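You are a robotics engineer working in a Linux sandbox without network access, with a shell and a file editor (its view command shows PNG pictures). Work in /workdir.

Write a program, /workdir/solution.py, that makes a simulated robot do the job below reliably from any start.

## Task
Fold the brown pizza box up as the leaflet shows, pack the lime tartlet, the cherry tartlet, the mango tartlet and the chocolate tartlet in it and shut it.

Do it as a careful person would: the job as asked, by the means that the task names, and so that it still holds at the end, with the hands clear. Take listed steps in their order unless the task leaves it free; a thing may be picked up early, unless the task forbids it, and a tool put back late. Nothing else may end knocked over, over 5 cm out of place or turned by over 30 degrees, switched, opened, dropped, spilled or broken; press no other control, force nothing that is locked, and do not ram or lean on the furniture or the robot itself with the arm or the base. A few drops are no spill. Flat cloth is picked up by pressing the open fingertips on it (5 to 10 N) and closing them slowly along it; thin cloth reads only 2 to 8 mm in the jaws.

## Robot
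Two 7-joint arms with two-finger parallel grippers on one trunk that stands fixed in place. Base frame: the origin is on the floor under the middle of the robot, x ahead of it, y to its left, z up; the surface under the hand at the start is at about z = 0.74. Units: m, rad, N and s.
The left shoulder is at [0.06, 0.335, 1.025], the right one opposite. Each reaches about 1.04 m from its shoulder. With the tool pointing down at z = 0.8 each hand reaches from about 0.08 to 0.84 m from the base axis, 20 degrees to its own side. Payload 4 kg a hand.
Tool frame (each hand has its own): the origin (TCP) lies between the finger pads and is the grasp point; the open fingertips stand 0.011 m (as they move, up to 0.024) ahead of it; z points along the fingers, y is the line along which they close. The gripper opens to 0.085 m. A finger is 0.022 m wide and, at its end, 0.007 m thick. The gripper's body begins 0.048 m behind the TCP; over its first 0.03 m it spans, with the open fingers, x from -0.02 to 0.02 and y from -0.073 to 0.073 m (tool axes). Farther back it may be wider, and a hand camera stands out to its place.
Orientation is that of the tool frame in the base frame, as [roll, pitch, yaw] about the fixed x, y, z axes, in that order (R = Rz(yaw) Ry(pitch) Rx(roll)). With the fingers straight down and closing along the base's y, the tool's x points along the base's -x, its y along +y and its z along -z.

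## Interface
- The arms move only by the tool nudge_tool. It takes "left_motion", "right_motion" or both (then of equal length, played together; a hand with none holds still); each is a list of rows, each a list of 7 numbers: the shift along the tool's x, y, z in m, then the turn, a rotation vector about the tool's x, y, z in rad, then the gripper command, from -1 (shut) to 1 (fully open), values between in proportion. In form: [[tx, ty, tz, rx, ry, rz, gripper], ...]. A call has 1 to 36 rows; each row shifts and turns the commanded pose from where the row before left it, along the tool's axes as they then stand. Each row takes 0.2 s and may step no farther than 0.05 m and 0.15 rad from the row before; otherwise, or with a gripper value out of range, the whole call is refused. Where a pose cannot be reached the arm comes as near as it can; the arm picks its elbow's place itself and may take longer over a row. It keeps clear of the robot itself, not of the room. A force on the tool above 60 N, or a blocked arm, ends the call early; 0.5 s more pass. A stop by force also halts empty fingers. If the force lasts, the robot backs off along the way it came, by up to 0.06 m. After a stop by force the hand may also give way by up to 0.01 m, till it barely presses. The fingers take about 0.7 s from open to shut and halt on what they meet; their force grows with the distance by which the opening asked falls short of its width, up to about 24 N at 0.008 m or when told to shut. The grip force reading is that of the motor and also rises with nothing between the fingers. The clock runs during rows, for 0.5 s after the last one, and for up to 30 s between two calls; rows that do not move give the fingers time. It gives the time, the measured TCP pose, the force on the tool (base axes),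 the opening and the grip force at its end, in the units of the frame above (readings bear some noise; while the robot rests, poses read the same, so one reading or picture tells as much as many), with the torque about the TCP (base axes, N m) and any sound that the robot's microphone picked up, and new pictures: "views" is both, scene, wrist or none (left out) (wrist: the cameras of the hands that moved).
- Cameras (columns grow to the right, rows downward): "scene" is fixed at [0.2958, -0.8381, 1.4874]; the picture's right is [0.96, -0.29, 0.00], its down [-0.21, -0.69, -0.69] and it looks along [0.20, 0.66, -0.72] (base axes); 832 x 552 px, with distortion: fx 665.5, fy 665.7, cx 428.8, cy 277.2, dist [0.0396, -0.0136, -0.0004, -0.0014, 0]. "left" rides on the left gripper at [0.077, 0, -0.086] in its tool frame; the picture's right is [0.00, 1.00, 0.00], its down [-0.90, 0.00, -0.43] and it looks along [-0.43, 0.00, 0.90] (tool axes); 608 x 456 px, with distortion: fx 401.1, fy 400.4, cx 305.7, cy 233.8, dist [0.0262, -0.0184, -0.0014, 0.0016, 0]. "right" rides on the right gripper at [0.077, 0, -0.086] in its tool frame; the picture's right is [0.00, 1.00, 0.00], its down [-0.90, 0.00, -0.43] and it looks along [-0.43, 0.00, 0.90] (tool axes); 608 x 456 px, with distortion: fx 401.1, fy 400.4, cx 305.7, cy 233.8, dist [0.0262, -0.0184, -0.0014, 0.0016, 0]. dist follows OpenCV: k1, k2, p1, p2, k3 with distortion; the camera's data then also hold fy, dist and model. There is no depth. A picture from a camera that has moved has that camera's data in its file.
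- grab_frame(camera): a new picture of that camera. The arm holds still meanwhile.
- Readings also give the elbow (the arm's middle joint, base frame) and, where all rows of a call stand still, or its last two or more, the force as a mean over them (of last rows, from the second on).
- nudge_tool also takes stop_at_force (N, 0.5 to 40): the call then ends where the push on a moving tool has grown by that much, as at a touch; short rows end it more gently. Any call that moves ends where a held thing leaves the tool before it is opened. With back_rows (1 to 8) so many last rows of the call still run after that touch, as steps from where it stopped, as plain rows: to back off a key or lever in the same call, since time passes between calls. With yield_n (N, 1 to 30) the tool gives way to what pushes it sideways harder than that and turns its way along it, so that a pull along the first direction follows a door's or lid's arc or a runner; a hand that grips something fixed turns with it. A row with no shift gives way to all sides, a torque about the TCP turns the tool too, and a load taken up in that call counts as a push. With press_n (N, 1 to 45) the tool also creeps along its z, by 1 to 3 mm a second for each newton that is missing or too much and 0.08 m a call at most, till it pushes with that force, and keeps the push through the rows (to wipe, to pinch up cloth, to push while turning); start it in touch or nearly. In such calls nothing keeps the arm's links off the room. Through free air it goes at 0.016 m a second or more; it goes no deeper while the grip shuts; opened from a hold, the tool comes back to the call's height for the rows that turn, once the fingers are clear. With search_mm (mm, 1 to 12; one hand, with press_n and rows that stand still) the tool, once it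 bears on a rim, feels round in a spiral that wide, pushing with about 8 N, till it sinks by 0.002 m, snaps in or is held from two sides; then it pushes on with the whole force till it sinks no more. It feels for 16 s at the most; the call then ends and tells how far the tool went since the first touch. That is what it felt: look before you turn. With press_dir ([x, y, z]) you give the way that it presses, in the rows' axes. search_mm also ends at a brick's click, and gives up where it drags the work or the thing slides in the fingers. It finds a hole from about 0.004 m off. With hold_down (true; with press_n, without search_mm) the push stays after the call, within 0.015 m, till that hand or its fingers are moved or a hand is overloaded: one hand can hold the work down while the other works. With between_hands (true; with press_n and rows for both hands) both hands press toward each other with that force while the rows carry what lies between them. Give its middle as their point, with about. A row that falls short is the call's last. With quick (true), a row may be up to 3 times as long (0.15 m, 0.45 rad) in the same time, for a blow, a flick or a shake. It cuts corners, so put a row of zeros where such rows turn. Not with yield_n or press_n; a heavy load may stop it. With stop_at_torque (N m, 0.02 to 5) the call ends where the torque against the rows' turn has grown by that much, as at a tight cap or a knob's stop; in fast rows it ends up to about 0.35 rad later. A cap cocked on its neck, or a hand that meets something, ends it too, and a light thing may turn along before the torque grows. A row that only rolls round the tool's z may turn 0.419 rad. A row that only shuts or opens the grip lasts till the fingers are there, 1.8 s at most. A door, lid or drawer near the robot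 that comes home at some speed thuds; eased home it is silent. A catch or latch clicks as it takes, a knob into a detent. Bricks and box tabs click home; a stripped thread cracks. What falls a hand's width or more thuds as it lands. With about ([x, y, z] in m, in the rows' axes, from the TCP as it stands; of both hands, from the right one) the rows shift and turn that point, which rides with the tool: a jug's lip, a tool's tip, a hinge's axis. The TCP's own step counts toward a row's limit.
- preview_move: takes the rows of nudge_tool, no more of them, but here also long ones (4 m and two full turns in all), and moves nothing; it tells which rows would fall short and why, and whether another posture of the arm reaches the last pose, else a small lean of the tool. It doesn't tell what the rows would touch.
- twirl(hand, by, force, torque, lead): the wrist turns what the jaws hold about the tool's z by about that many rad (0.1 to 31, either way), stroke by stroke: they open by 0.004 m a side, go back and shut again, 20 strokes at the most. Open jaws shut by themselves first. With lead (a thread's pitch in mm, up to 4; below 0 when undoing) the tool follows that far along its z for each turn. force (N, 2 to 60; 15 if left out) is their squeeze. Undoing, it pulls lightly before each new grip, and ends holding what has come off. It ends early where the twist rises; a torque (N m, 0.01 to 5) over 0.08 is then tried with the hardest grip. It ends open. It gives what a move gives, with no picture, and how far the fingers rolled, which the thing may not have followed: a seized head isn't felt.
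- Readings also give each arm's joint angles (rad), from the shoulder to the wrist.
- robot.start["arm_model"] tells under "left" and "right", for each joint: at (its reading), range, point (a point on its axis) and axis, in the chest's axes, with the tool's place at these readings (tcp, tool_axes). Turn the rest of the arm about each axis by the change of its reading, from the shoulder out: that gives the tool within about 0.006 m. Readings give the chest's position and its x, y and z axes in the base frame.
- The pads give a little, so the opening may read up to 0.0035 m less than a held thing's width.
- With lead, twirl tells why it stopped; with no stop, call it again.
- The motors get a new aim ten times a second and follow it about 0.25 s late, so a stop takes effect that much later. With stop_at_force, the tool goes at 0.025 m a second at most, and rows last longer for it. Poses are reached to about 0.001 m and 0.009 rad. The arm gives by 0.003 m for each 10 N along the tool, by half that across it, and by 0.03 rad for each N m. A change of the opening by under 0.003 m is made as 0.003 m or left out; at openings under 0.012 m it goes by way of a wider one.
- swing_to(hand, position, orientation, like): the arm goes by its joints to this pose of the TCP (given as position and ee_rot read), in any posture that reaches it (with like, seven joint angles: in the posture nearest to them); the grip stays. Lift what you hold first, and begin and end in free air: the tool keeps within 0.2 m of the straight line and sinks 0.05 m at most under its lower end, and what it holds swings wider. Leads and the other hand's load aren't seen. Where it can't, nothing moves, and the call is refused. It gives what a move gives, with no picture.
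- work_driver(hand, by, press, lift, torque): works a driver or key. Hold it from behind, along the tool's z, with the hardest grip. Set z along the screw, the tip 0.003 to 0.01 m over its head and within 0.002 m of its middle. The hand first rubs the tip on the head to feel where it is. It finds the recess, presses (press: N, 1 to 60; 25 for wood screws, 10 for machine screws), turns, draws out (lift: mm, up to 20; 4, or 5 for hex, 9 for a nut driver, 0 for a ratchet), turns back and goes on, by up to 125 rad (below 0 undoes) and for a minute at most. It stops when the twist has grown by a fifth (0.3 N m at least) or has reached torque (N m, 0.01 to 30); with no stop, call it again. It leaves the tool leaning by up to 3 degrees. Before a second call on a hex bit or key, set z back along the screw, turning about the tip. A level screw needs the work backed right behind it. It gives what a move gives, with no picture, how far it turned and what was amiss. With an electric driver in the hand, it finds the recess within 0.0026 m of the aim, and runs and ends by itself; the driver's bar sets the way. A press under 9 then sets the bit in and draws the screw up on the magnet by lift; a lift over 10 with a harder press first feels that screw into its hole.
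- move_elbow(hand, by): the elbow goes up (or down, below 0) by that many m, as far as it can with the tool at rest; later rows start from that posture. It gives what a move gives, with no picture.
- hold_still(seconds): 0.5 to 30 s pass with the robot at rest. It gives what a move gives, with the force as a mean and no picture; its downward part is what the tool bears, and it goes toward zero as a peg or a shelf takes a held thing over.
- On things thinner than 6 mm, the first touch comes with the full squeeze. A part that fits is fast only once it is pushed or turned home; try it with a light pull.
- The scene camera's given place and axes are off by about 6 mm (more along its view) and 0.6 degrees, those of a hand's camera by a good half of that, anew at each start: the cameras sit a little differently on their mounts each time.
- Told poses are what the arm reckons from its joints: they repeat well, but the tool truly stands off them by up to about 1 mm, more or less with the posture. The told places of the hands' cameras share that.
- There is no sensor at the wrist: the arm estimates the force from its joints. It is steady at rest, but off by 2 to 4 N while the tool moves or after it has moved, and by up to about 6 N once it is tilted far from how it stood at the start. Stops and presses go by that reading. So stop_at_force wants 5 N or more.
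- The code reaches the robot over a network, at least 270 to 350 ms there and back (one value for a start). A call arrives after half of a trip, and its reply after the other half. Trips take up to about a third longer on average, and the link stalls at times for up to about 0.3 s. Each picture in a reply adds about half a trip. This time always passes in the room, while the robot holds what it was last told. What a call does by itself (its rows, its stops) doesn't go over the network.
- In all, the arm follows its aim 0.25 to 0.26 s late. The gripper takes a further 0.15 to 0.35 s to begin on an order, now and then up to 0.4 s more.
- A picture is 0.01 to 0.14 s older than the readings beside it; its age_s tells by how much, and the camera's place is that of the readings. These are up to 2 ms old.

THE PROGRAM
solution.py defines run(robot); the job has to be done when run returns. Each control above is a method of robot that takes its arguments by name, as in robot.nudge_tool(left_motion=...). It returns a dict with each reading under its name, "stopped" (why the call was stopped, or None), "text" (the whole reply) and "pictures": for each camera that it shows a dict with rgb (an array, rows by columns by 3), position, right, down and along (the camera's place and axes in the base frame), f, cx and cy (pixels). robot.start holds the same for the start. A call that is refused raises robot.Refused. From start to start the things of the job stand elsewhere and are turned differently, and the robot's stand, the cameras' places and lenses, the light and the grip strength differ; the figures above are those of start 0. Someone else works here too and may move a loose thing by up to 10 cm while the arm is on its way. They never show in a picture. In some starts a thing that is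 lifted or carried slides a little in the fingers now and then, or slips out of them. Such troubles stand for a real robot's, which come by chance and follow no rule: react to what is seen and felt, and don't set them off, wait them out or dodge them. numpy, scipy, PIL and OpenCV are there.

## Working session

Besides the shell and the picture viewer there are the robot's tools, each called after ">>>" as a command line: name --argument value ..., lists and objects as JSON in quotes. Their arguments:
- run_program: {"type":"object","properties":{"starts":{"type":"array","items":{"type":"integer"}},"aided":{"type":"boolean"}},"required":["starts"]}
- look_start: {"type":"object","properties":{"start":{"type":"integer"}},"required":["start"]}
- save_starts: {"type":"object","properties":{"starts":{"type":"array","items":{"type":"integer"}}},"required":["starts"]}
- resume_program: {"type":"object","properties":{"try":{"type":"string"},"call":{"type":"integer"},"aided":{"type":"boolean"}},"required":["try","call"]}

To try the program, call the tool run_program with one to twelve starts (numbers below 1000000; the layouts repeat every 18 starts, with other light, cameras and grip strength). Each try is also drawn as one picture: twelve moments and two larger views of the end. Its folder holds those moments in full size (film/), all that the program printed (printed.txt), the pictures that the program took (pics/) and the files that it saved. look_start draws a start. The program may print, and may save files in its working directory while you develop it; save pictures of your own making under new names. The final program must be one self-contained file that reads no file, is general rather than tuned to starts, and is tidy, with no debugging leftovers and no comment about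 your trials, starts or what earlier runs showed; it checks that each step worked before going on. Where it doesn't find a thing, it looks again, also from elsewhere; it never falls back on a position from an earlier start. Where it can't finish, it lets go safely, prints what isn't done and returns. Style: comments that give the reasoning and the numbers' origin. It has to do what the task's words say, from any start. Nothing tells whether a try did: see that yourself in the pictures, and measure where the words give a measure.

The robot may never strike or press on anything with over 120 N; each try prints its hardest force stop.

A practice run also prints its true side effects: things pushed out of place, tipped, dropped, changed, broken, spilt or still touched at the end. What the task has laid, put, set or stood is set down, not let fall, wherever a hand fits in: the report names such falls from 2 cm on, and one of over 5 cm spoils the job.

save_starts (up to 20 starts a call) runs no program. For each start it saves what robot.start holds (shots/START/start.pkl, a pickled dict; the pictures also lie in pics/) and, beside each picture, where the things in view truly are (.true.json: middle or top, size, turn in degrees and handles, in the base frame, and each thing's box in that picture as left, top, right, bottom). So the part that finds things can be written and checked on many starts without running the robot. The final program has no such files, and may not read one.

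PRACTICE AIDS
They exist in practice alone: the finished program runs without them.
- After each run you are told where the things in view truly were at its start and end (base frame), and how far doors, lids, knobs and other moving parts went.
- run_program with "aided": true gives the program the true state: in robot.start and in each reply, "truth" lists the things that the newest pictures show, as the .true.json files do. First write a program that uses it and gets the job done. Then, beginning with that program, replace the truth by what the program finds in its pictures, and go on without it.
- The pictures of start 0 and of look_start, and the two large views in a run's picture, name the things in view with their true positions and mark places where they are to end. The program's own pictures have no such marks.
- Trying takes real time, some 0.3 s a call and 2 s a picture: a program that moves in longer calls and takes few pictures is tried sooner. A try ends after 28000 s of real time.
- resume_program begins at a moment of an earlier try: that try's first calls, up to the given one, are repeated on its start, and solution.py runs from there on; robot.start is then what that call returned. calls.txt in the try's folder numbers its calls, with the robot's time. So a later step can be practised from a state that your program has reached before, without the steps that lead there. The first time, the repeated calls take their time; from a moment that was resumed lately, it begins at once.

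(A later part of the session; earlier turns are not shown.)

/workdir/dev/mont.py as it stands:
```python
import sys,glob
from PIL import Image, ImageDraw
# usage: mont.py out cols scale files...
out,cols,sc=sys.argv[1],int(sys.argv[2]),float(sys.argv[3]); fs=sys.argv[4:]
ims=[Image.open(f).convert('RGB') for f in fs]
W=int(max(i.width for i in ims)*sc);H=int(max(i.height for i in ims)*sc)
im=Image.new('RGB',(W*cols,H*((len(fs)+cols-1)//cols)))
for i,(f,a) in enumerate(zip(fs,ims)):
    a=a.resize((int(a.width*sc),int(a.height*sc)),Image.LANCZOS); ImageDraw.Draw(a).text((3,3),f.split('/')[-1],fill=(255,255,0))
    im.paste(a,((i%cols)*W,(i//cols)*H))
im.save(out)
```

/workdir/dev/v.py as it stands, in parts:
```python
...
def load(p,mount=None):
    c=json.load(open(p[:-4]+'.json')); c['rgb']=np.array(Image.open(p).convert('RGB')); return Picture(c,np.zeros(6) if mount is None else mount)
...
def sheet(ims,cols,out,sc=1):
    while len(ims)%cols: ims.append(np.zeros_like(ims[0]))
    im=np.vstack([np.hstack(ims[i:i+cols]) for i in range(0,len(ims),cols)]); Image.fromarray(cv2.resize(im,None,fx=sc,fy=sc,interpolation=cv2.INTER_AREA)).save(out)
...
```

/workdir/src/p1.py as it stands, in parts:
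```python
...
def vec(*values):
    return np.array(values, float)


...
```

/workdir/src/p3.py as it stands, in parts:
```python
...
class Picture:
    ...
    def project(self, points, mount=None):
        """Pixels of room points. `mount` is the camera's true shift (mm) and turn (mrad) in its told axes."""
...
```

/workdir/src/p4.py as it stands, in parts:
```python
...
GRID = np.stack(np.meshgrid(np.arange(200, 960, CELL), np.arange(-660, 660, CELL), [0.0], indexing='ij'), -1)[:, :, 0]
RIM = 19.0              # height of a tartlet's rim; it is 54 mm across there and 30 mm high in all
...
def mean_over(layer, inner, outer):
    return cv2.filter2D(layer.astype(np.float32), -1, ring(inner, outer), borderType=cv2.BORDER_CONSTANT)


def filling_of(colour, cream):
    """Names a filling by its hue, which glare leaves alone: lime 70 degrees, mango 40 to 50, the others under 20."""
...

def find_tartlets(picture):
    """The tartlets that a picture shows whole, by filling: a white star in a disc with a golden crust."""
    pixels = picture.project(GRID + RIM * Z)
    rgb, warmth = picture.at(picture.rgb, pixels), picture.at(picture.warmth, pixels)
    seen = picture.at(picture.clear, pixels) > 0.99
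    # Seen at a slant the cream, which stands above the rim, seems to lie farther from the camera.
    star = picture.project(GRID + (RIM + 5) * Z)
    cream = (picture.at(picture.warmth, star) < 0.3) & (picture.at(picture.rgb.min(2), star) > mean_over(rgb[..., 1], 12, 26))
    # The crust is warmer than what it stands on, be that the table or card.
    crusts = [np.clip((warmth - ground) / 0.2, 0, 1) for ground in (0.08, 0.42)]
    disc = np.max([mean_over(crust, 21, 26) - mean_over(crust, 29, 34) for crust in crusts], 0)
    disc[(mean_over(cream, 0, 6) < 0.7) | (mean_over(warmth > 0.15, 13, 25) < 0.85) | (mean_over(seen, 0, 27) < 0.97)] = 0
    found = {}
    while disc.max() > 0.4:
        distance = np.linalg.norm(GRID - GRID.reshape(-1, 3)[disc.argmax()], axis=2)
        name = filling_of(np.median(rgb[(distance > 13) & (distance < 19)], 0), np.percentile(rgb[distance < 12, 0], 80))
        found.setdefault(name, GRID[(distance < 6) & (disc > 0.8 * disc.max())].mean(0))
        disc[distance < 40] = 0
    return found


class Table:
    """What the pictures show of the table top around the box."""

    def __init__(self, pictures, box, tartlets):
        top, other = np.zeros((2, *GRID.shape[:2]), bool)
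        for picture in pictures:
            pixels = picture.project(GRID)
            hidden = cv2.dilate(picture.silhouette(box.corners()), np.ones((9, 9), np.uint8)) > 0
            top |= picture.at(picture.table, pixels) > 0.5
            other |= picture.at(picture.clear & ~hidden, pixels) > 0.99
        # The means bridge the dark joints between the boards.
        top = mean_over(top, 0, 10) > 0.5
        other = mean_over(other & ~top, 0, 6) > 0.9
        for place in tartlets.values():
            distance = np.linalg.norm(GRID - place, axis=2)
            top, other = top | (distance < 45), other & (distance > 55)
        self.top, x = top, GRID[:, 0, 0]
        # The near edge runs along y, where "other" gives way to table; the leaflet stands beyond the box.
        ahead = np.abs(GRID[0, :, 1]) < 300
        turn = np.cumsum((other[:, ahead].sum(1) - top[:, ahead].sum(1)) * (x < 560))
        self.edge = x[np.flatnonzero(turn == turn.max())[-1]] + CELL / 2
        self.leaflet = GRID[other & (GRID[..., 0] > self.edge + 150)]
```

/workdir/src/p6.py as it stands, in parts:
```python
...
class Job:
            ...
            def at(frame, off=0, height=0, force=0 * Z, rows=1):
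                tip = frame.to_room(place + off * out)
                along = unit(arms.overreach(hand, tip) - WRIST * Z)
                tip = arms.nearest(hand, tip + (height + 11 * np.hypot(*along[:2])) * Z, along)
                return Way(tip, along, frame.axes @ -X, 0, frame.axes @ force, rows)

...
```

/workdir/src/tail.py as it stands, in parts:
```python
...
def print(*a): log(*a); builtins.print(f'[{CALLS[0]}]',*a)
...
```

```bash
cd /workdir; sed -n '/STEP 11/,$p' runs/068_start1/log.txt | cut -c1-200 | grep -v "shoot<look_out" | sed 's/fw=[0-9.]* iw=[0-9.]* //; s/lfe=89.5 //; s/rfe=89.5 //'
```

```text
[123] STEP 11 raise the back wall
[124] 453s move<travel:1385 l[ -0.1 360.2 114.1] F[-2.4  1.5  0. ] g26.0/0.0 r[ -0.  -34.6 119.9] F[-1.2 -0.8  0.3]
[125] 454s move<approach:1385 l[  0.1 339.6  42.8] F[-2.1 -0.3  2.2] g26.0/0.0 r[ -0.7 -35.6  16.3] F[-0.8 -0.2 -0.5]
[126] 457s move<raise_lid:1386 l[  0.1 326.6  14.3] F[-1.1  1.   0.5] g2.9/34.4 r[ -0.3 -35.5   7.8] F[ -0.1   0.6 -24.5]
[127]   PEEK L1170 lbe=82.0 llw=94.3 ls=89.8 lf=67.1 rlw=93.5 rs=89.8 wt=89.6 [ 0.9 -0.6]
[128] 460s move<raise_lid:1389 l[  0.1 298.1 112.1] F[-0.6  3.5  3.1] g2.9/34.6 r[ -0.4 -35.2   7.8] F[  0.1  -0.1 -24.3]
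[129]   PEEK L1171.0 lbe=82.0 llw=94.3 ls=89.8 l=10.8 lf=67.5 rlw=93.5 rs=89.8 wt=89.6 [-0.1 -0.6]
[130] 463s move<raise_lid:1389 l[  0.2 205.6 202.5] F[ 0.4 -1.8 -3.1] g2.9/34.9 r[ -0.4 -35.1   7.8] F[ -0.2   0.  -24. ]
[131]   PEEK L1171.9 lbe=85.5 llw=94.3 ls=89.1 l=13.8 lf=71.2 rlw=93.5 rs=89.2 wt=89.6 [-0.1 -0.6]
[132] 469s raise_lid<attempt:1172 l[  0.4 205.2 202.5] F[ 0.  -2.4 -3.8] g2.9/34.9 r[ -0.4 -35.2   7.8] F[ -0.2   0.1 -24.1]
[133] 470s move<raise_lid:1389 l[  0.2 230.1 187.3] F[-0.9 -2.6 -4.1] g2.9/34.5 r[ -0.4 -35.2   7.8] F[ -0.4   0.3 -24.3]
[134]   PEEK L1173.0 lbe=84.8 llw=94.3 ls=89.1 l=11.7 lf=71.3 rlw=93.5 rs=89.2 wt=89.6 [-0.1 -0.6]
[135] 472s move<raise_lid:1389 l[  0.  252.2 170. ] F[-0.  -0.5 -2.3] g2.9/35.1 r[ -0.4 -35.2   7.8] F[ -0.2   1.  -24.8]
[136]   PEEK L1173.2 lbe=84.0 llw=94.3 ls=89.1 l=8.8 lf=70.8 rlw=93.5 rs=89.2 wt=89.6 [-0.1 -0.6]
[137] 473s move<raise_lid:1389 l[  0.  272.9 148.6] F[ 0.4 -0.7 -0.5] g2.9/34.3 r[ -0.4 -35.3   7.8] F[ -0.1   1.  -24.8]
[138]   PEEK L1173.4 lbe=83.0 llw=94.3 ls=89.1 l=5.9 lf=70.8 rlw=93.5 rs=89.2 wt=89.6 [-0.1 -0.6]
[139] 475s move<raise_lid:1389 l[  0.1 290.  125.9] F[ 0.8  0.2 -0.9] g2.9/34.6 r[ -0.4 -35.3   7.8] F[ -0.4   0.9 -25. ]
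[140]   PEEK L1173.6 lbe=82.2 llw=94.3 ls=89.1 l=3.2 lf=70.1 rlw=93.5 rs=89.2 wt=89.6 [-0.1 -0.6]
[141] 477s move<raise_lid:1389 l[  0.  304.6 100.2] F[-1.5 -0.2  0.1] g2.9/34.6 r[ -0.3 -35.3   7.8] F[ -0.2   1.1 -25.1]
[142]   PEEK L1173.8 lbe=82.2 llw=94.3 ls=89.1 lf=69.5 rlw=93.5 rs=89.2 wt=89.6 [ 0.9 -0.6]
[143] 481s move<raise_lid:1389 l[ -0.6 304.  141.1] F[-1.5 -0.9  2.2] g26.0/0.0 r[ -0.3 -35.3   7.8] F[ -0.2   0.6 -24.6]
[144]   PEEK L1173.10 lbe=82.2 llw=94.3 ls=89.1 lf=67.2 rlw=93.5 rs=89.1 wt=89.6 [-0.1 -0.6]
[145] 484s move<raise_lid:1389 l[ -0.2 354.4  34.5] F[-0.6  1.6  1.7] r[ -0.3 -35.3   7.8] F[ -0.4   0.6 -24.8]
[146]   PEEK L1178.0 bw=17.7 lbe=82.2 ls=89.1 lf=67.2 rlw=93.5 rs=89.1 wt=89.6 [ 0.9 -0.6]
[147] 486s move<raise_lid:1389 l[ -0.3 303.4  55. ] F[-1.1  0.   3.7] r[ -0.3 -35.3   7.8] F[ -0.1   0.8 -24.8]
[148]   PEEK L1178.2 lbe=82.2 llw=94.3 ls=89.1 lf=67.2 rlw=93.5 rs=89.1 wt=89.6 [ 0.9 -0.6]
[149] 489s move<raise_lid:1389 l[ -0.3 284.8  93.8] F[-2.8  0.1  3.3] r[ -0.3 -35.3   7.8] F[ -0.3   0.2 -24.4]
[150]   PEEK L1178.4 lbe=82.3 llw=94.3 ls=89.1 l=2.8 lf=67.1 rlw=93.5 rs=89.1 wt=89.6 [ 0.9 -0.6]
[151] 491s move<raise_lid:1389 l[ -0.3 252.8 130.3] F[-3.8 -1.   3.5] r[ -0.3 -35.2   7.8] F[ -0.4   0.1 -24.4]
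[152]   PEEK L1178.6 lbe=84.2 llw=94.3 ls=89.0 l=6.4 lf=67.1 rlw=93.5 rs=89.1 wt=89.6 [ 0.9 -0.6]
[153] 493s move<raise_lid:1389 l[ -0.2 213.2 159. ] F[-2.8  0.9  4.7] r[ -0.3 -35.3   7.8] F[ -0.4   0.1 -24.4]
[154]   PEEK L1178.8 lbe=85.6 llw=94.3 ls=89.0 l=9.7 lf=67.0 rlw=93.5 rs=89.1 wt=89.6 [ 0.9 -0.6]
[155] 495s move<raise_lid:1389 l[ -0.3 163.1  73.1] F[-2.9  1.5  3.6] r[ -0.3 -35.2   7.8] F[ -0.1   0.5 -24.8]
[156]   PEEK L1178.10 bw=47.9 llw=94.3 ls=89.0 l=9.2 lf=66.8 rlw=93.5 rs=89.1 wt=89.6 [ 0.9 -0.6]
[157] 497s move<raise_lid:1389 l[  0.5 151.6  64.8] F[-4.1  0.   3.5] r[ -0.3 -35.2   7.8] F[ -0.1   0.8 -24.5]
[158]   PEEK L1178.12 bw=52.1 lbe=86.1 llw=94.3 ls=89.0 l=10.3 rlw=93.5 rs=89.1 wt=89.6 [ 0.9 -0.6]
[159] 498s move<raise_lid:1389 l[ -0.1 137.1  74.9] F[-2.8 -0.3  3.7] r[ -0.3 -35.2   7.8] F[ -0.4   0.4 -24.3]
[160]   PEEK L1181.0 bw=61.7 lbe=87.1 llw=94.3 ls=89.0 l=10.1 rlw=93.5 rs=89.1 wt=89.5 [ 0.9 -0.6]
[161] 500s move<raise_lid:1389 l[  0.3 123.6  79.7] F[-2.8  0.8  3.1] r[ -0.3 -35.2   7.8] F[ -0.4  -0.1 -24.2]
[162]   PEEK L1181.2 bw=71.1 lbe=87.9 llw=94.3 ls=89.0 l=8.7 rlw=93.5 rs=89.1 wt=89.5 [ 0.9 -0.6]
[163] 502s move<raise_lid:1389 l[  0.2 109.7  83.2] F[-1.2 -0.5  2.1] r[ -0.3 -35.2   7.8] F[ -0.4   0.  -24.1]
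[164]   PEEK L1181.4 bw=81.1 lbe=88.8 llw=94.3 ls=89.0 l=7.8 rlw=93.5 rs=89.1 wt=89.5 [ 0.9 -0.6]
[165] 504s move<raise_lid:1389 l[-0.1 95.9 84.3] F[0.6 0.5 1.5] r[ -0.3 -35.2   7.8] F[ -0.3   0.1 -24.2]
[166]   PEEK L1181.6 bw=90.6 lbe=90.0 llw=94.3 ls=89.0 l=8.0 rlw=93.5 rs=89.1 wt=89.5 [ 0.9 -0.6]
[167] 506s move<raise_lid:1389 l[ 0.  80.7 81.5] F[-0.7 -2.3  2.4] r[ -0.3 -35.3   7.8] F[ -0.4   0.3 -23.9]
[168]   PEEK L1181.8 bw=90.6 lbe=90.1 llw=94.3 ls=89.0 l=26.3 rlw=93.5 rs=89.1 wt=89.5 [ 0.9 -0.6]
[169] 507s move<raise_lid:1389 l[ 0.2 75.9 81.5] F[-0.3 -1.   4.3] r[ -0.3 -35.3   7.8] F[ -0.2   0.7 -24.6]
[170]   PEEK L1181.10 bw=90.6 lbe=90.1 llw=94.3 ls=89.1 l=31.7 rlw=93.5 rs=89.1 wt=89.5 [ 0.9 -0.6]
[171] 515s raise_lid<attempt:1183 l[ 0.1 75.4 81.4] F[-0.5 -0.5  4.5] r[ -0.3 -35.4   7.8] F[ -0.4   0.8 -24.8]
[172] 516s move<raise_lid:1389 l[ 0.7 90.2 83.6] F[0.  0.5 2.3] r[ -0.3 -35.5   7.8] F[  0.    1.  -25.2]
[173]   PEEK L1184.0 bw=85.5 lbe=89.2 llw=94.3 ls=89.1 l=22.2 rlw=93.5 rs=89.1 wt=89.5 [ 0.9 -0.6]
[174] 518s move<raise_lid:1389 l[  0.6 106.6  84.4] F[-1.1 -2.6  2. ] r[ -0.3 -35.4   7.8] F[ -0.3   1.2 -25.3]
[175]   PEEK L1184.2 bw=75.4 lbe=88.3 llw=94.3 ls=89.1 l=20.3 rlw=93.4 rs=89.1 wt=89.5 [ 0.9 -0.6]
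[176] 520s move<raise_lid:1389 l[  0.8 123.6  80.9] F[-2.1  1.8  3.1] r[ -0.3 -35.4   7.8] F[ -0.7   0.8 -24.1]
[177]   PEEK L1184.4 bw=64.8 lbe=87.4 llw=94.3 ls=89.1 l=18.5 rlw=93.4 rs=89.1 wt=89.5 [ 0.9 -0.6]
[178] 521s move<raise_lid:1389 l[  1.1 140.2  75. ] F[-0.9  0.4  1.7] r[ -0.3 -35.4   7.8] F[ -0.4   0.8 -24.5]
[179]   PEEK L1184.6 bw=54.4 lbe=86.4 llw=94.3 ls=89.1 l=16.5 rlw=93.4 rs=89.1 wt=89.5 [ 0.9 -0.6]
[180] 523s move<raise_lid:1389 l[  0.8 155.7  64.4] F[-2.7  2.4  3. ] r[ -0.3 -35.4   7.8] F[ -0.4   0.9 -24.9]
[181]   PEEK L1184.8 bw=47.1 lbe=85.6 llw=94.3 ls=89.1 l=15.3 rlw=93.4 rs=89.1 wt=89.5 [ 0.9 -0.6]
[182] 526s move<raise_lid:1386 l[  1.4 346.3 205.5] F[-3.1  0.6  3. ] r[ -0.2 -35.  107.9] F[ 0.1 -1.   0.1]
[183]   PEEK L1187 bw=43.2 lbe=85.0 llw=94.3 ls=89.1 l=14.3 lf=66.7 rs=89.1 wt=89.5 [-0.1 -0.6]
[184] 531s move<travel:1385 l[495.9 110.  321.4] F[0.1 0.8 0.8] r[ 503.  -227.1  240.7] F[-0.7 -0.4  0.8]
[184]   refine 0.97 [499.7 -97.9   1.3] {'back': np.float64(42.9), 'lid': np.float64(14.4)}
[184]   LOOK box[499.7 -97.9   1.3] err[-0.3  0.1] yaw1.0 back=42.9/None lid=14.4/14.3 bias0.2 | fw=89.3 lbe=85.0 llw=94.3 ls=89.1 l=14.3 lf=66.7 rbe=85.0 rlw=93.4 rs=89.1 wt=89.5
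[184] END 11 531s box[499.7 -97.9   1.3] err[-0.3  0.1] yaw1.0 back=42.9/None lid=14.4/14.3
[184] STEP 12 pack the tartlets
[185] 536s move<travel:1385 l[496.  110.3 321.2] F[-2.3  0.6  2.2] r[ 430.3 -430.   260.5] F[ 0.4 -0.8 -0.3]
[186] 541s move<travel:1385 l[434.1 327.4  66.9] F[0.  0.6 2.6] g85.2/0.0 r[ 430.2 -430.   260.6] F[-1.7  1.2  0. ]
[187] 543s move<pick:1385 l[433.6 326.6  54.5] F[0.7 1.  0.8] g69.9/0.0 r[ 430.1 -430.   260.6] F[-1.7  1.1  0. ]
[188] 546s move<pick:1385 l[434.5 327.2   6.8] F[0.3 0.1 0.4] g69.9/0.1 r[ 430.1 -430.   260.6] F[-1.7  1.2  0. ]
[189] 548s move<pick:1385 l[434.4 327.3   6.9] F[-1.7  0.   1.8] g57.2/0.1 r[ 430.2 -430.   260.6] F[-1.7  1.2  0. ]
[190] 550s move<pick:1385 l[434.2 326.5   6.8] F[-0.2  0.4  1.5] g52.8/1.1 r[ 430.1 -430.   260.6] F[-1.7  1.   0. ]
[191] 552s move<pick:1385 l[434.1 326.5   7.2] F[-0.4  0.6  1.2] g55.3/0.1 r[ 430.1 -430.   260.6] F[-1.7  1.2  0. ]
[192] 554s move<pick:1385 l[434.3 326.4   7. ] F[-0.7  0.1  0.5] g52.0/3.6 r[ 430.1 -430.   260.6] F[-1.6  1.1 -0.2]
[193] 560s move<carry:1385 l[528.3 -56.4  61.8] F[-1.   0.3  2.6] g50.1/0.1 r[ 430.1 -430.   260.6] F[-1.2  0.4 -0.3] stopped in row 30 (left hand): the held thing left the tool; the commanded pose is
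[194] 563s move<let_go:1385 l[527.8 -56.4 126.9] F[-1.5 -1.7  1.6] g63.2/0.0 r[ 430.2 -430.   260.5] F[-1.2  0.3  0.1]
[194]   trouble: a move ended early (stopped in row 30 (left hand): the held thing left the tool; the commanded pose is now the measured one)
[195] 564s move<withdraw:1385 l[526.7 -56.4 130.3] F[-2.4 -0.1  1.2] g63.2/0.0 r[ 430.1 -429.9  260.5] F[-0.7  0.4  0.2]
[196] 568s move<travel:1385 l[494.5 109.3 320.3] F[0.5 1.7 2.5] r[ 503.  -227.5  240.4] F[-0.3 -0.1  0.6]
[196]   refine 0.96 [499.7 -97.7   1.3] {}
[196]   LOOK box[499.7 -97.7   1.3] err[-0.3  0.3] yaw1.0 bias0.2 | bw=43.1 fw=89.3 lbe=85.0 llw=94.3 ls=89.1 l=14.3 lf=66.7 rlw=93.4 rs=89.1 wt=89.5
[197] 574s move<travel:1385 l[430.5 430.1 259.7] F[-1.2 -0.4  1.4] r[ 502.9 -227.6  240.4] F[-0.6 -0.4 -0.3]
[198] 579s move<travel:1385 l[430.5 430.2 259.7] F[-1.  -1.3  0.9] r[ 341.8 -349.3   63.9] F[0.7 0.5 1.2] g85.2/0.0
[199] 581s move<pick:1385 l[430.6 430.1 259.8] F[-1.1 -1.3  1.1] r[ 340.  -350.2   52.2] F[ 0.7  1.2 -0.9] g70.5/0.0
[200] 584s move<pick:1385 l[430.5 430.2 259.8] F[-1.  -0.6  0.9] r[ 339.9 -349.9    3.9] F[ 0.   0.4 -0.2] g70.5/0.1
[201] 586s move<pick:1385 l[430.6 430.2 259.7] F[-1.3 -0.4  0.7] r[ 340.5 -350.3    4.1] F[-0.7  0.7 -1.4] g56.4/0.1
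[202] 588s move<pick:1385 l[430.5 430.2 259.7] F[-1.1 -0.5  1. ] r[ 340.6 -350.3    3.6] F[-0.7  0.6 -1.4] g52.0/1.0
[203] 590s move<pick:1385 l[430.5 430.2 259.7] F[-0.9 -0.5  0.9] r[ 340.6 -350.3    4. ] F[-0.6  0.6 -1.4] g54.9/0.1
[204] 592s move<pick:1385 l[430.5 430.2 259.7] F[-1.2 -0.4  0.8] r[ 340.1 -350.4    4. ] F[-0.7  0.8 -2.1] g51.2/3.6
[205] 596s move<carry:1385 l[430.5 430.2 259.8] F[-2.6 -1.   0.9] r[ 536.5 -131.8   58.9] F[0.3 0.4 1.1] g51.2/2.9
[206] 598s move<carry:1385 l[430.5 430.2 259.7] F[-2.7 -1.1  0.7] r[ 536.9 -131.     7.5] F[-1.1  0.4  0.4] g51.2/3.3
[207] 601s move<let_go:1385 l[430.5 430.2 259.7] F[-2.4 -1.1  1.4] r[ 536.5 -131.7   73.5] F[-0.6 -0.3 -0.2] g63.6/0.0
[208] 603s move<travel:1385 l[430.5 430.2 259.7] F[-2.3 -0.9  1.3] r[ 536.5 -131.6   73. ] F[-0.6 -0.4 -0.4] g63.6/0.0
[209] 607s move<travel:1385 l[430.3 430.2 259.9] F[-2.   0.4  1. ] r[ 651.4 -421.1   64.3] F[0.8 0.9 0.8] g85.2/0.0
[210] 610s move<pick:1385 l[430.3 430.2 259.9] F[-2.1  0.4  1.1] r[ 653.  -420.4   51.7] F[-1.5  1.8  0.9] g70.5/0.0
[211] 612s move<pick:1385 l[430.3 430.2 259.9] F[-2.   0.4  1.3] r[ 652.6 -420.6    3.9] F[0.6 0.8 0.5] g70.5/0.1
[212] 615s move<pick:1385 l[430.3 430.2 259.9] F[-2.1  0.4  1.3] r[ 652.3 -420.3    3.7] F[1.5 1.5 1.1] g56.4/0.0
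[213] 617s move<pick:1385 l[430.4 430.2 259.9] F[-2.1  0.3  1.1] r[ 652.6 -420.5    3.9] F[1.3 1.5 1.7] g52.4/1.3
[214] 618s move<pick:1385 l[430.3 430.2 259.9] F[-2.1  0.4  1.3] r[ 652.7 -420.5    4.4] F[1.3 1.5 1.3] g54.9/0.1
[215] 620s move<pick:1385 l[430.3 430.2 259.9] F[-2.1  0.4  1.2] r[ 652.9 -420.6    3.7] F[0.5 1.4 1.4] g52.0/5.1
[216] 625s move<carry:1385 l[430.3 430.1 259.9] F[-0.7  0.8  1.4] r[ 463.9 -131.9   59.6] F[0.2 0.8 0.4] g52.0/5.8
[217] 627s move<carry:1385 l[430.4 430.1 259.9] F[-0.5  0.9  1.5] r[ 464.9 -132.4    7.2] F[0.3 0.7 0.1] g52.0/5.4
[218] 630s move<let_go:1385 l[430.4 430.1 259.9] F[-0.7  0.3  1.4] r[ 464.9 -132.5   72.6] F[0.3 1.6 0.7] g63.2/0.0
[219] 634s move<travel:1385 l[430.3 430.2 259.9] F[-2.6  0.7  1.6] r[ 430.  -429.2  260.3] F[-1.1  0.8  1. ] g63.2/0.0
[220] 638s move<travel:1385 l[621.1 348.4  67.4] F[-0.5 -0.1  1.1] g85.2/0.1 r[ 430.  -429.2  260.3] F[0.2 0.7 0.2] g63.2/0.0
[221] 640s move<pick:1385 l[620.5 349.   55.1] F[-1.2  0.3  1.9] g70.5/0.0 r[ 430.  -429.2  260.3] F[0.  0.6 0.2] g63.2/0.1
[222] 642s move<pick:1385 l[620.6 349.4   7.2] F[-3.6 -1.5  0.7] g70.5/0.1 r[ 430.  -429.3  260.3] F[0.1 0.6 0.3] g63.2/0.1
[223] 645s move<pick:1385 l[620.4 349.6   7. ] F[-1.   1.2  0.9] g56.4/0.0 r[ 430.  -429.2  260.3] F[0.  0.8 0.5] g63.2/0.0
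[224] 646s move<pick:1385 l[620.6 349.7   6.5] F[-0.9  0.9  0.8] g52.0/1.3 r[ 430.  -429.2  260.3] F[0.1 0.6 0.3] g63.2/0.1
[225] 648s move<pick:1385 l[620.5 349.6   7. ] F[-0.9  0.8  0.9] g54.9/0.1 r[ 430.  -429.2  260.3] F[0.1 0.6 0.3] g63.2/0.0
[226] 650s move<pick:1385 l[620.7 349.5   7. ] F[-1.   0.9  0.9] g51.2/3.1 r[ 430.  -429.2  260.3] F[0.  0.8 0.3] g63.2/0.0
[227] 657s move<carry:1385 l[465.6 -57.4  62. ] F[-1.1 -0.9  0.3] g51.2/3.4 r[ 430.  -429.2  260.3] F[-0.7  0.7  0.3] g63.2/0.0
[228] 660s move<carry:1385 l[464.9 -57.5  18.8] F[-1.  -1.8 -2.1] g50.8/2.9 r[ 430.  -429.2  260.3] F[-0.6  0.9  0.2] g63.2/0.1 stopped in row 6 (left hand): the held thing left the tool; the commande
[229] 661s move<let_go:1385 l[465.2 -58.3   8.1] F[-3.2  2.1  1.4] g50.4/1.9 r[ 430.  -429.2  260.3] F[-0.5  0.8  0.2] g63.2/0.0
[230] 664s move<let_go:1385 l[465.8 -58.3  72.5] F[-1.1 -0.8  1.3] g63.2/0.1 r[ 430.  -429.2  260.3] F[-0.5  0.8  0.2] g63.2/0.1
[230]   trouble: a move ended early (stopped in row 6 (left hand): the held thing left the tool; the commanded pose is now the measured one)
[231] 665s move<withdraw:1385 l[450.6 -58.4 128.9] F[-0.8  0.7  0.7] g63.2/0.1 r[ 430.1 -429.2  260.3] F[-0.4  0.6  0.3] g63.2/0.2
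[232] 669s move<travel:1385 l[496.2 110.  318.6] F[-0.6  1.7  2.5] r[ 501.8 -227.7  240.1] F[-1.   0.7  0.4]
[232]   refine 0.93 [499.6 -97.8   1.2] {}
[232]   LOOK box[499.6 -97.8   1.2] err[-0.4  0.2] yaw1.0 bias0.2 | bw=43.1 fw=89.3 lbe=85.0 llw=94.3 ls=89.1 l=14.3 lf=66.7 rlw=93.4 rs=89.1 wt=89.5
[233] 672s move<travel:1385 l[495.7 108.9 318.5] F[-1.1  1.1  1.1] r[ 502.2 -227.9  240.3] F[-1.8  0.  -1.3]
[233]   refine 0.94 [499.7 -97.9   1.2] {}
[233]   LOOK box[499.7 -97.9   1.2] err[-0.3  0.1] yaw1.0 bias0.2 | bw=43.1 fw=89.3 lbe=85.0 llw=94.3 ls=89.1 l=14.3 lf=66.7 rlw=93.4 rs=89.1 wt=89.5
[234] 676s move<travel:1385 l[600.6 330.  348.5] F[-0.7  0.   2. ] r[ 599.9 -330.6  349. ] F[ 0.3  2.3 -0.1]
[235] 680s move<travel:1385 l[599.8 149.7 330.2] F[-0.1  0.9  0.7] r[ 599.  -150.2  330.7] F[0.3 0.3 0.7]
[236] 683s move<travel:1385 l[440.7 420.5 329.4] F[0.7 2.  0.8] r[ 440.  -420.   329.8] F[-0.5  0.9  0. ]
[237] 687s move<travel:1385 l[439.2 150.  330.9] F[-1.3  0.   1.2] r[ 439.6 -149.9  329.8] F[-0.2  1.3  0.3]
[238] 690s move<travel:1385 l[495.7 109.6 319.8] F[-0.5  0.4  1. ] r[ 502.5 -227.5  240.3] F[-1.1  0.1 -0.2]
[238]   trouble: not in sight: the cherry tartlet
[239] 692s move<withdraw:1385 l[495.6 109.9 319.8] F[-0.8  0.5  0.9] r[ 502.6 -227.6  240.3] F[-1.2  0.  -0.1]
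[240] 693s move<travel:1385 l[495.1 108.7 321.3] F[-1.3  0.8  0.9] r[ 502.7 -227.7  240.2] F[-0.9  0.5 -1. ]
[240]   refine 0.94 [499.5 -97.7   1.2] {}
[240]   LOOK box[499.5 -97.7   1.2] err[-0.5  0.3] yaw1.0 bias0.2 | fw=89.3 lbe=85.0 llw=94.3 ls=89.1 l=14.3 lf=66.7 rbe=85.0 rlw=93.4 rs=89.1 wt=89.5
[241] 696s move<travel:1385 l[495.  108.9 320.1] F[-0.5  1.4 -0.7] r[ 502.5 -228.   239.6] F[-1.2 -0.6  0.5]
[241]   refine 0.92 [499.8 -97.7   1.3] {}
[241]   LOOK box[499.8 -97.7   1.3] err[-0.2  0.3] yaw1.0 bias0.2 | bw=43.1 fw=89.3 lbe=85.0 llw=94.3 ls=89.1 l=14.3 lf=66.7 rlw=93.4 rs=89.1 wt=89.5
[242] 700s move<travel:1385 l[600.2 329.9 348.3] F[ 1.  -0.4  1.9] r[ 599.8 -329.5  350.3] F[0.2 1.  0.5]
[243] 703s move<travel:1385 l[599.9 149.2 329.9] F[1.1 2.5 0. ] r[ 599.9 -149.1  329.4] F[-0.2  1.6  1.1]
[244] 707s move<travel:1385 l[440.7 420.6 329.4] F[ 0.8 -0.6  2. ] r[ 441.  -420.8  329.6] F[-0.8  0.9  0. ]
[245] 710s move<travel:1385 l[439.4 149.1 331.1] F[-0.4  1.5  1.6] r[ 440.2 -149.8  330.6] F[0.4 1.9 0.1]
[246] 714s move<travel:1385 l[495.4 109.8 319.9] F[ 1.3 -0.4  3.4] r[ 503.2 -226.6  239.8] F[ 0.   0.  -0.2]
[246]   trouble: not in sight: the cherry tartlet
[246] END 12 714s box[499.8 -97.7   1.3] err[-0.2  0.3] yaw1.0
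[246] FAILED 12 pack the tartlets
```

```bash
cd /workdir; ls runs/068_start1/pics | grep png | tail -4; f=$(ls runs/068_start1/pics/*right.png | tail -1); g=$(ls runs/068_start1/pics/*left.png | tail -1); python3 dev/mont.py /tmp/m.png 2 1 $f $g; cat dev/tt.py
```

```text
286_left.png
286_right.png
287_left.png
287_right.png
import sys,re
exec(open('/workdir/dev/v.py').read()); exec(open('/workdir/src/p4.py').read())
import pickle
def truth_of(n):
    T={}
    for f in glob.glob(f'/workdir/shots/{n%18}/pics/*.true.json'):
        t=json.load(open(f)); t=t.get('things',t) if isinstance(t,dict) else t
        for x in t:
            if x['name'].endswith('tartlet'): T[x['name'].split()[0]]=in_mm(x['centre'])*vec(1,1,0)
    return T
if __name__=='__main__':
  for d in sys.argv[1:]:
    n=int(d.split('start')[1].strip('/')); T=truth_of(n)
    for f in sorted(glob.glob(d+'/pics/*t.png'))[2:14]:
        p=load(f); found=find_tartlets(p); pixels=p.project(GRID+RIM*Z); rgb=p.at(p.rgb,pixels); seen=p.at(p.clear,pixels)>0.99
        for k,v in found.items():
            if np.linalg.norm(v-T[k])>12: print('EXTRA BAD',n,f,k,v)
        for name,c in T.items():
            dist=np.linalg.norm(GRID-c,axis=2)
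            if not seen[dist<30].all(): continue
            hit=[k for k,v in found.items() if np.linalg.norm(v-c)<20]
            if hit: dist=np.linalg.norm(GRID-found[hit[0]],axis=2)
            m=np.median(rgb[(dist>13)&(dist<19)],0); w=np.percentile(rgb[dist<12],80,axis=0); cr=np.median(rgb[(dist>22)&(dist<25)],0)
            print(name,n,f[-12:-4],hit,'OK' if hit==[name] else 'BAD',m,w,cr,np.linalg.norm(found[hit[0]]-c).round(1) if hit else '','hue %.0f'%np.degrees(np.arctan2(1.732*(m[1]-m[2]),2*m[0]-m[1]-m[2])), 'rel %.2f'%(m[0]/w[0]))
```

View /tmp/m.png

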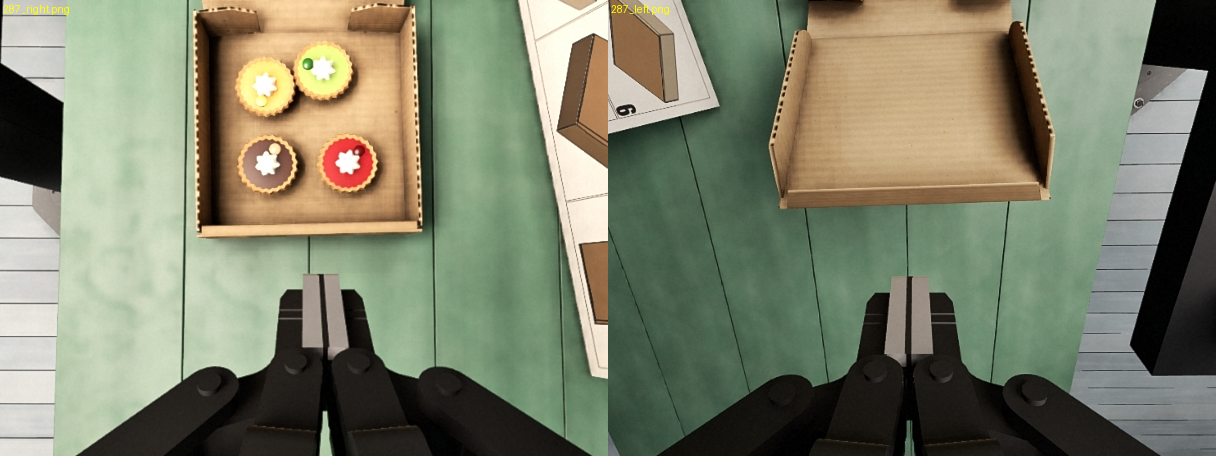

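```bash
cd /workdir; cat > dev/t3.py <<'E'
exec(open('/workdir/dev/v.py').read()); exec(open('/workdir/src/p4.py').read())
cases=[('runs/068_start1/pics/287_right.png',[(515,-47),(537,-132),(464,-62),(466,-133)]),('runs/067_start3/pics/231_right.png',None),('runs/067_start4/pics/246_right.png',None)]
ims=[]
for f,T in cases:
    p=load(f); print(f,find_tartlets(p))
    pixels=p.project(GRID+RIM*Z); rgb,warmth=p.at(p.rgb,pixels),p.at(p.warmth,pixels)
    c=(500,-95) if T else (581,-120) if '3' in f[:16] else (529,-120)
    i,j=int((c[0]-200)/2),int((c[1]+660)/2); s=np.s_[i-55:i+55,j-55:j+55]
    crusts=[np.clip((warmth-g)/0.2,0,1) for g in (0.08,0.42)]
    disc=np.max([mean_over(k,21,26)-mean_over(k,29,34) for k in crusts],0)
    g=lambda a,lo,hi: np.repeat(np.clip((a[s]-lo)/(hi-lo)*255,0,255)[...,None],3,2).astype(np.uint8)
    ims+=[rgb[s].astype(np.uint8),g(warmth,0,1.2),g(disc,0,1),g(rgb.min(2),0,255)]
    if T:
        for t in T:
            d=np.linalg.norm(GRID-vec(*t,0),axis=2); print(t,[np.median(warmth[(d>=a)&(d<b)]).round(2) for a,b in((0,6),(13,19),(21,26),(29,34))],disc[d<6].max(),[np.median(rgb[(d>=a)&(d<b)],0) for a,b in((0,6),(13,19),(22,26),(29,34))])
sheet(ims,4,'/tmp/m.png',3)
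E
python3 dev/t3.py
```

```text
runs/068_start1/pics/287_right.png {}
(515, -47) [np.float32(-0.02), np.float32(0.44), np.float32(0.58), np.float32(0.54)] 0.09355402 [array([254.5, 254.3, 249.7], dtype=float32), array([246.9, 250.9, 147.3], dtype=float32), array([244.2, 204.2, 125. ], dtype=float32), array([207.7, 163.6, 113.4], dtype=float32)]
(537, -132) [np.float32(-0.02), np.float32(1.04), np.float32(0.7), np.float32(0.54)] 0.35682344 [array([254.3, 253.2, 248.9], dtype=float32), array([238.3,  77.1,  74.6], dtype=float32), array([222.2, 122.3,  81.3], dtype=float32), array([200.4, 156. , 107.8], dtype=float32)]
(464, -62) [np.float32(-0.02), np.float32(0.46), np.float32(0.55), np.float32(0.57)] 0.028077185 [array([254.2, 253.5, 249.7], dtype=float32), array([254.4, 244.9, 149.7], dtype=float32), array([251.6, 207.5, 131.3], dtype=float32), array([178.3, 134.9,  91.4], dtype=float32)]
(466, -133) [np.float32(-0.03), np.float32(0.38), np.float32(0.57), np.float32(0.57)] 0.0041048527 [array([254.2, 254.1, 253.1], dtype=float32), array([175.5, 133.7, 115. ], dtype=float32), array([173.3, 127.3,  84.6], dtype=float32), array([175.6, 133.1,  90.9], dtype=float32)]
runs/067_start3/pics/231_right.png {}
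runs/067_start4/pics/246_right.png {}
```

View /tmp/m.png

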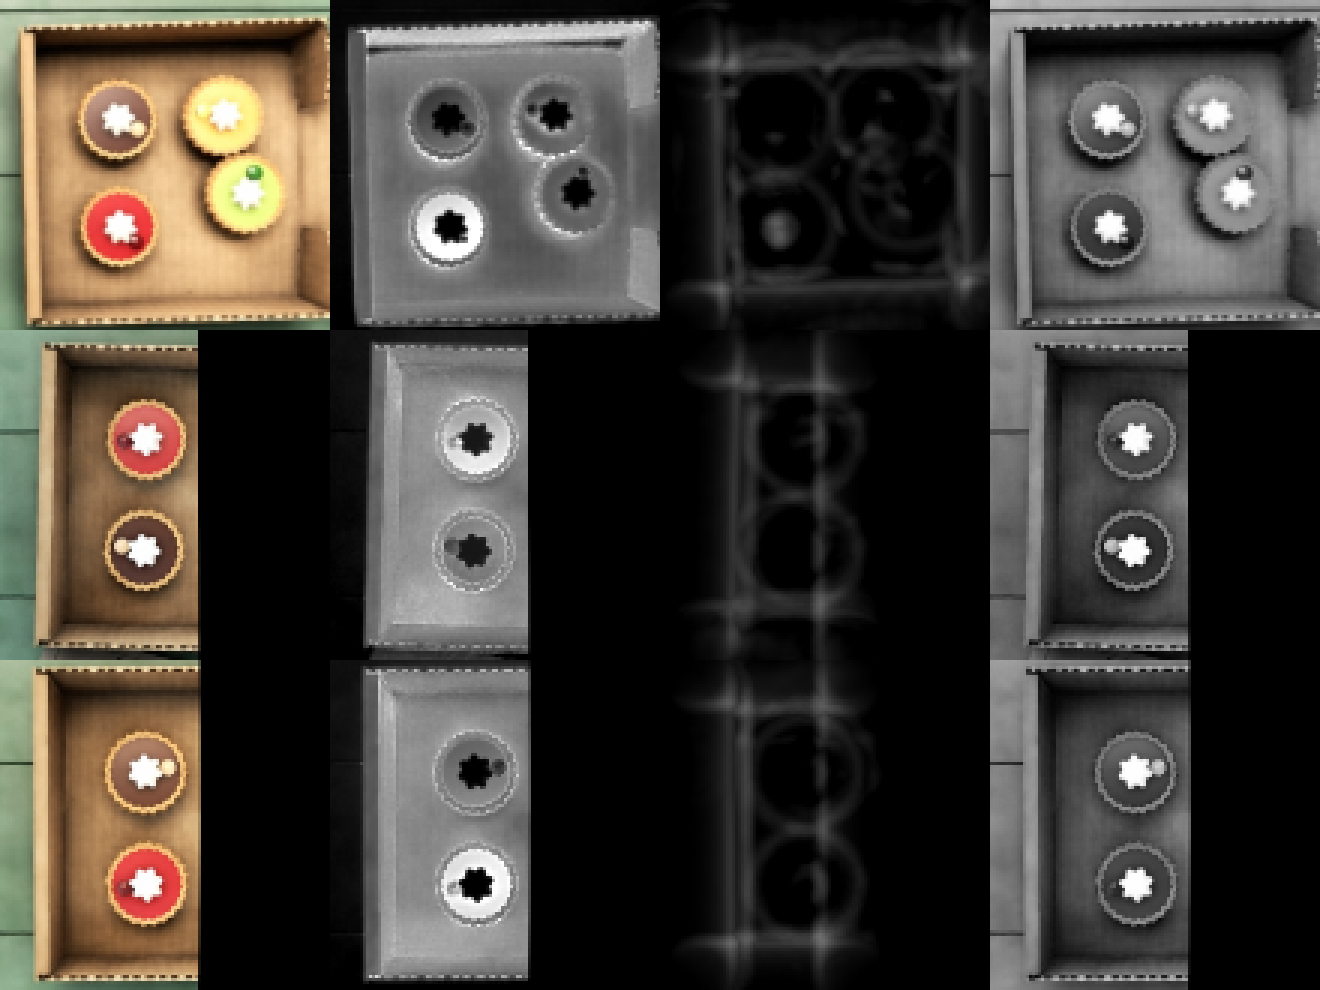

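```bash
cd /workdir; python3 - <<'E'
p=open('src/p4.py').read()
i=p.index("def find_tartlets"); j=p.index("class Table")
p=p[:i]+'''def find_tartlets(picture):
    """The tartlets that a picture shows whole, by filling: a white star, 20 mm across, in a disc of warm colours."""
    pixels = picture.project(GRID + RIM * Z)
    rgb, warm = picture.at(picture.rgb, pixels), picture.at(picture.warmth, pixels) > 0.15
    seen = picture.at(picture.clear, pixels) > 0.99
    # Seen at a slant the cream, which stands above the rim, would seem to lie farther from the camera.
    pixels = picture.project(GRID + (RIM + 4) * Z)
    cream = ((picture.at(picture.warmth, pixels) < 0.25)
             & (picture.at(picture.rgb.min(2), pixels) > 1.25 * mean_over(rgb.min(2), 13, 20)))
    star = mean_over(cream, 0, 9) - 2 * mean_over(cream, 13, 20)
    star[(mean_over(warm, 13, 24) < 0.85) | (mean_over(seen, 0, 27) < 0.97)] = 0
    found = {}
    while star.max() > 0.55:
        distance = np.linalg.norm(GRID - GRID.reshape(-1, 3)[star.argmax()], axis=2)
        name = filling_of(np.median(rgb[(distance > 13) & (distance < 19)], 0), np.percentile(rgb[distance < 12, 0], 80))
        found.setdefault(name, GRID[(distance < 12) & cream].mean(0))
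        star[distance < 40] = 0
    return found


'''+p[j:]
open('src/p4.py','w').write(p)
E
cat > dev/t4.py <<'E'
exec(open('/workdir/dev/v.py').read()); exec(open('/workdir/src_bak6/p4.py').read()); old=find_tartlets
exec(open('/workdir/src/p4.py').read().replace("found.setdefault(name, GRID[(distance < 12) & cream].mean(0))","found.setdefault(name+'*'*(name in found), np.r_[GRID[(distance < 12) & cream].mean(0)[:2],star.max()*100])").replace('> 0.55','> 0.25'))
from multiprocessing import Pool
def job(f):
    p=load(f); return f,old(p),find_tartlets(p)
if __name__=='__main__':
    fs=[f for d in sys.argv[1:] for f in sorted(glob.glob(d+'/pics/*t.png'))]
    R=Pool(6).map(job,fs); D=[]
    for f,a,b in R:
        for k in set(a)|set(b):
            if k in a and k in b and np.linalg.norm(a[k][:2]-b[k][:2])<5:
                D.append([*(b[k][:2]-a[k][:2]),b[k][2]])
                if b[k][2]<65: print('weak',f[5:],k,b[k])
            else: print(f[5:].replace('/pics',''),k,a.get(k),b.get(k))
    D=np.array(D); print(len(fs),len(D),np.abs(D[:,:2]).mean(0),np.abs(D[:,:2]).max(0),np.percentile(D[:,2],[0,5,50]))
E
nproc; time python3 dev/t4.py runs/06[1-8]_* 2>&1 | tail -120
```

```text
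2
weak 061_start0/pics/003_right.png chocolate [ 661.3 -374.6   52.1]
061_start0/006_left.png mango [754.4 195.6   0. ] [759.5 195.8  60.4]
061_start3/002_left.png mango None [ 717.7 -142.1   40.4]
061_start3/007_right.png mango* None [ 711.  -178.    25.4]
061_start3/007_right.png mango None [ 761.6 -231.2   43.8]
061_start3/007_right.png chocolate* None [ 712.3 -221.5   47.4]
weak 063_start1/pics/001_left.png mango [612.1 349.2  64.5]
weak 064_start0/pics/002_left.png mango [758.6 195.4  44.3]
weak 064_start0/pics/021_left.png mango [759.7 194.6  63. ]
064_start15/048_left.png mango None [728.3 363.4  28.6]
weak 064_start5/pics/005_left.png mango [758.5 410.3  56.1]
weak 064_start5/pics/030_right.png mango [ 707.9 -211.4   58. ]
064_start5/097_left.png mango [760. 406.   0.] [758.5 410.8  52.4]
weak 065_start5/pics/005_left.png mango [758.5 410.3  56.1]
067_start11/027_right.png cherry None [ 481.2 -331.8   31.6]
067_start3/001_left.png mango* None [ 822.8 -196.3   29.8]
067_start3/001_left.png mango None [ 718.9 -141.8   38.6]
067_start3/001_left.png chocolate None [722.3 -93.4  27.4]
067_start3/002_right.png chocolate* None [ 712.2 -221.1   48.2]
067_start3/002_right.png mango None [ 760.  -228.8   39.7]
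067_start3/159_left.png mango None [596.5 297.4  34.3]
weak 067_start3/pics/169_left.png mango [627.7 332.3  56.5]
067_start3/187_left.png mango* None [820.  134.7  38.5]
067_start3/187_left.png mango None [810.6  70.2  45.6]
067_start3/189_left.png mango* None [799.7  15.1  28.2]
067_start3/189_left.png mango None [825.   99.9  44.7]
weak 067_start3/pics/191_left.png mango [631.  327.1  52.3]
weak 067_start3/pics/200_right.png chocolate [ 779.6 -383.    62.9]
067_start3/225_left.png mango* None [819.1 125.8  42.3]
067_start3/225_left.png mango None [812.4  50.3  57.6]
067_start3/225_right.png cherry None [ 542.2 -133.7   89.9]
067_start3/225_right.png chocolate None [ 615.7 -135.2   97.1]
067_start3/226_left.png mango* None [819.3 125.8  41.2]
067_start3/226_left.png mango None [812.4  50.   53.6]
067_start3/226_right.png cherry None [ 542.1 -133.4   88.4]
067_start3/226_right.png chocolate None [ 615.7 -135.1   97.1]
067_start3/228_left.png mango* None [818.3 122.4  40.1]
067_start3/228_left.png mango None [834.7 182.8  45.1]
067_start3/228_right.png cherry None [ 541.6 -133.1   89.9]
067_start3/228_right.png mango [ 919. -274.    0.] None
067_start3/228_right.png chocolate None [ 614.9 -135.2   94.2]
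067_start3/230_right.png mango* None [ 707.5 -168.2   39.2]
067_start3/230_right.png cherry None [ 542.7 -134.3   87. ]
067_start3/230_right.png mango None [616.4 -61.3  51.4]
067_start3/230_right.png lime None [545.3 -61.3  48.7]
067_start3/230_right.png chocolate None [ 615.5 -135.5   98.6]
067_start3/231_left.png mango* None [837.5 186.5  43. ]
067_start3/231_left.png mango None [812.3  49.9  53.6]
067_start3/231_right.png cherry None [ 542.1 -133.3   88.4]
067_start3/231_right.png chocolate None [ 615.6 -134.8   97.1]
067_start3/233_left.png mango* None [819.1 126.1  43.4]
067_start3/233_left.png mango None [812.8  48.5  53.6]
067_start3/233_right.png cherry None [ 542.4 -133.6   88.4]
067_start3/233_right.png chocolate None [ 615.7 -135.2   97.1]
067_start4/238_right.png cherry None [ 566.3 -133.1   95.7]
067_start4/238_right.png chocolate None [ 491.8 -134.    83.3]
067_start4/239_right.png cherry None [ 566.3 -133.3   95.7]
067_start4/239_right.png chocolate None [ 491.9 -133.9   86.7]
067_start4/242_right.png cherry None [ 566.3 -132.9   94.2]
067_start4/242_right.png chocolate None [ 492.  -133.8   91.9]
067_start4/243_right.png cherry None [ 566.3 -133.    95.7]
067_start4/243_right.png chocolate None [ 491.9 -133.9   90. ]
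067_start4/245_right.png cherry None [ 566.3 -133.3   95.7]
067_start4/245_right.png chocolate None [ 491.8 -134.    88.6]
067_start4/246_right.png cherry None [ 566.3 -133.4   95.7]
067_start4/246_right.png chocolate None [ 491.9 -133.9   95.6]
068_start1/233_right.png lime None [489.  -47.5  91.3]
068_start1/272_right.png cherry None [ 540.1 -127.7   95.7]
068_start1/272_right.png chocolate None [ 468.9 -128.8   90.9]
068_start1/272_right.png mango None [465.9 -59.   85.1]
068_start1/272_right.png lime None [517.5 -43.8  92.8]
068_start1/273_right.png cherry None [ 540.  -127.7   95.7]
068_start1/273_right.png chocolate None [ 469.1 -128.6   90.5]
068_start1/273_right.png mango None [465.9 -58.9  86.5]
068_start1/273_right.png lime None [517.5 -43.7  92.8]
068_start1/275_right.png cherry None [ 540.1 -128.3   94.2]
068_start1/275_right.png mango None [480.6 -68.9  28.6]
068_start1/275_right.png cherry* None [ 461.7 -131.3   45.7]
068_start1/277_right.png cherry None [ 540.2 -128.8   89.9]
068_start1/277_right.png chocolate None [ 468.5 -129.6   93.8]
068_start1/277_right.png mango None [466.1 -60.5  64.1]
068_start1/278_right.png cherry None [ 540.  -127.7   95.7]
068_start1/278_right.png chocolate None [ 469.2 -128.5   89.8]
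068_start1/278_right.png mango None [466.  -59.   83.2]
068_start1/278_right.png lime None [517.5 -43.3  94.2]
068_start1/280_right.png cherry None [ 540.  -127.7   95.7]
068_start1/280_right.png chocolate None [ 468.9 -128.6   89.8]
068_start1/280_right.png mango None [465.9 -59.1  86.9]
068_start1/280_right.png lime None [517.4 -43.4  92.8]
068_start1/281_right.png cherry None [ 540.1 -127.8   95.7]
068_start1/281_right.png chocolate None [ 469.2 -128.3   88.6]
068_start1/281_right.png mango None [466. -59.  81.]
068_start1/281_right.png lime None [517.6 -43.2  94.2]
068_start1/284_right.png cherry None [ 540.6 -128.8   91.3]
068_start1/284_right.png mango None [456.3 -62.8  42.8]
068_start1/286_right.png cherry None [ 540.1 -128.8   88.4]
068_start1/286_right.png chocolate None [ 468.7 -129.8   90.9]
068_start1/286_right.png mango None [466.3 -60.6  65.9]
068_start1/287_right.png cherry None [ 539.9 -127.7   94.2]
068_start1/287_right.png chocolate None [ 469.  -128.6   92. ]
068_start1/287_right.png mango None [465.5 -58.3  85.7]
068_start1/287_right.png lime None [517.4 -43.4  94.2]
068_start7/003_left.png mango None [ 844.  -206.8   33.4]
559 324 [0.6 0.5] [4.9 4.4] [44.3 75.6 95.7]
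real	2m44.329s
user	4m54.010s
sys	0m27.347s
```

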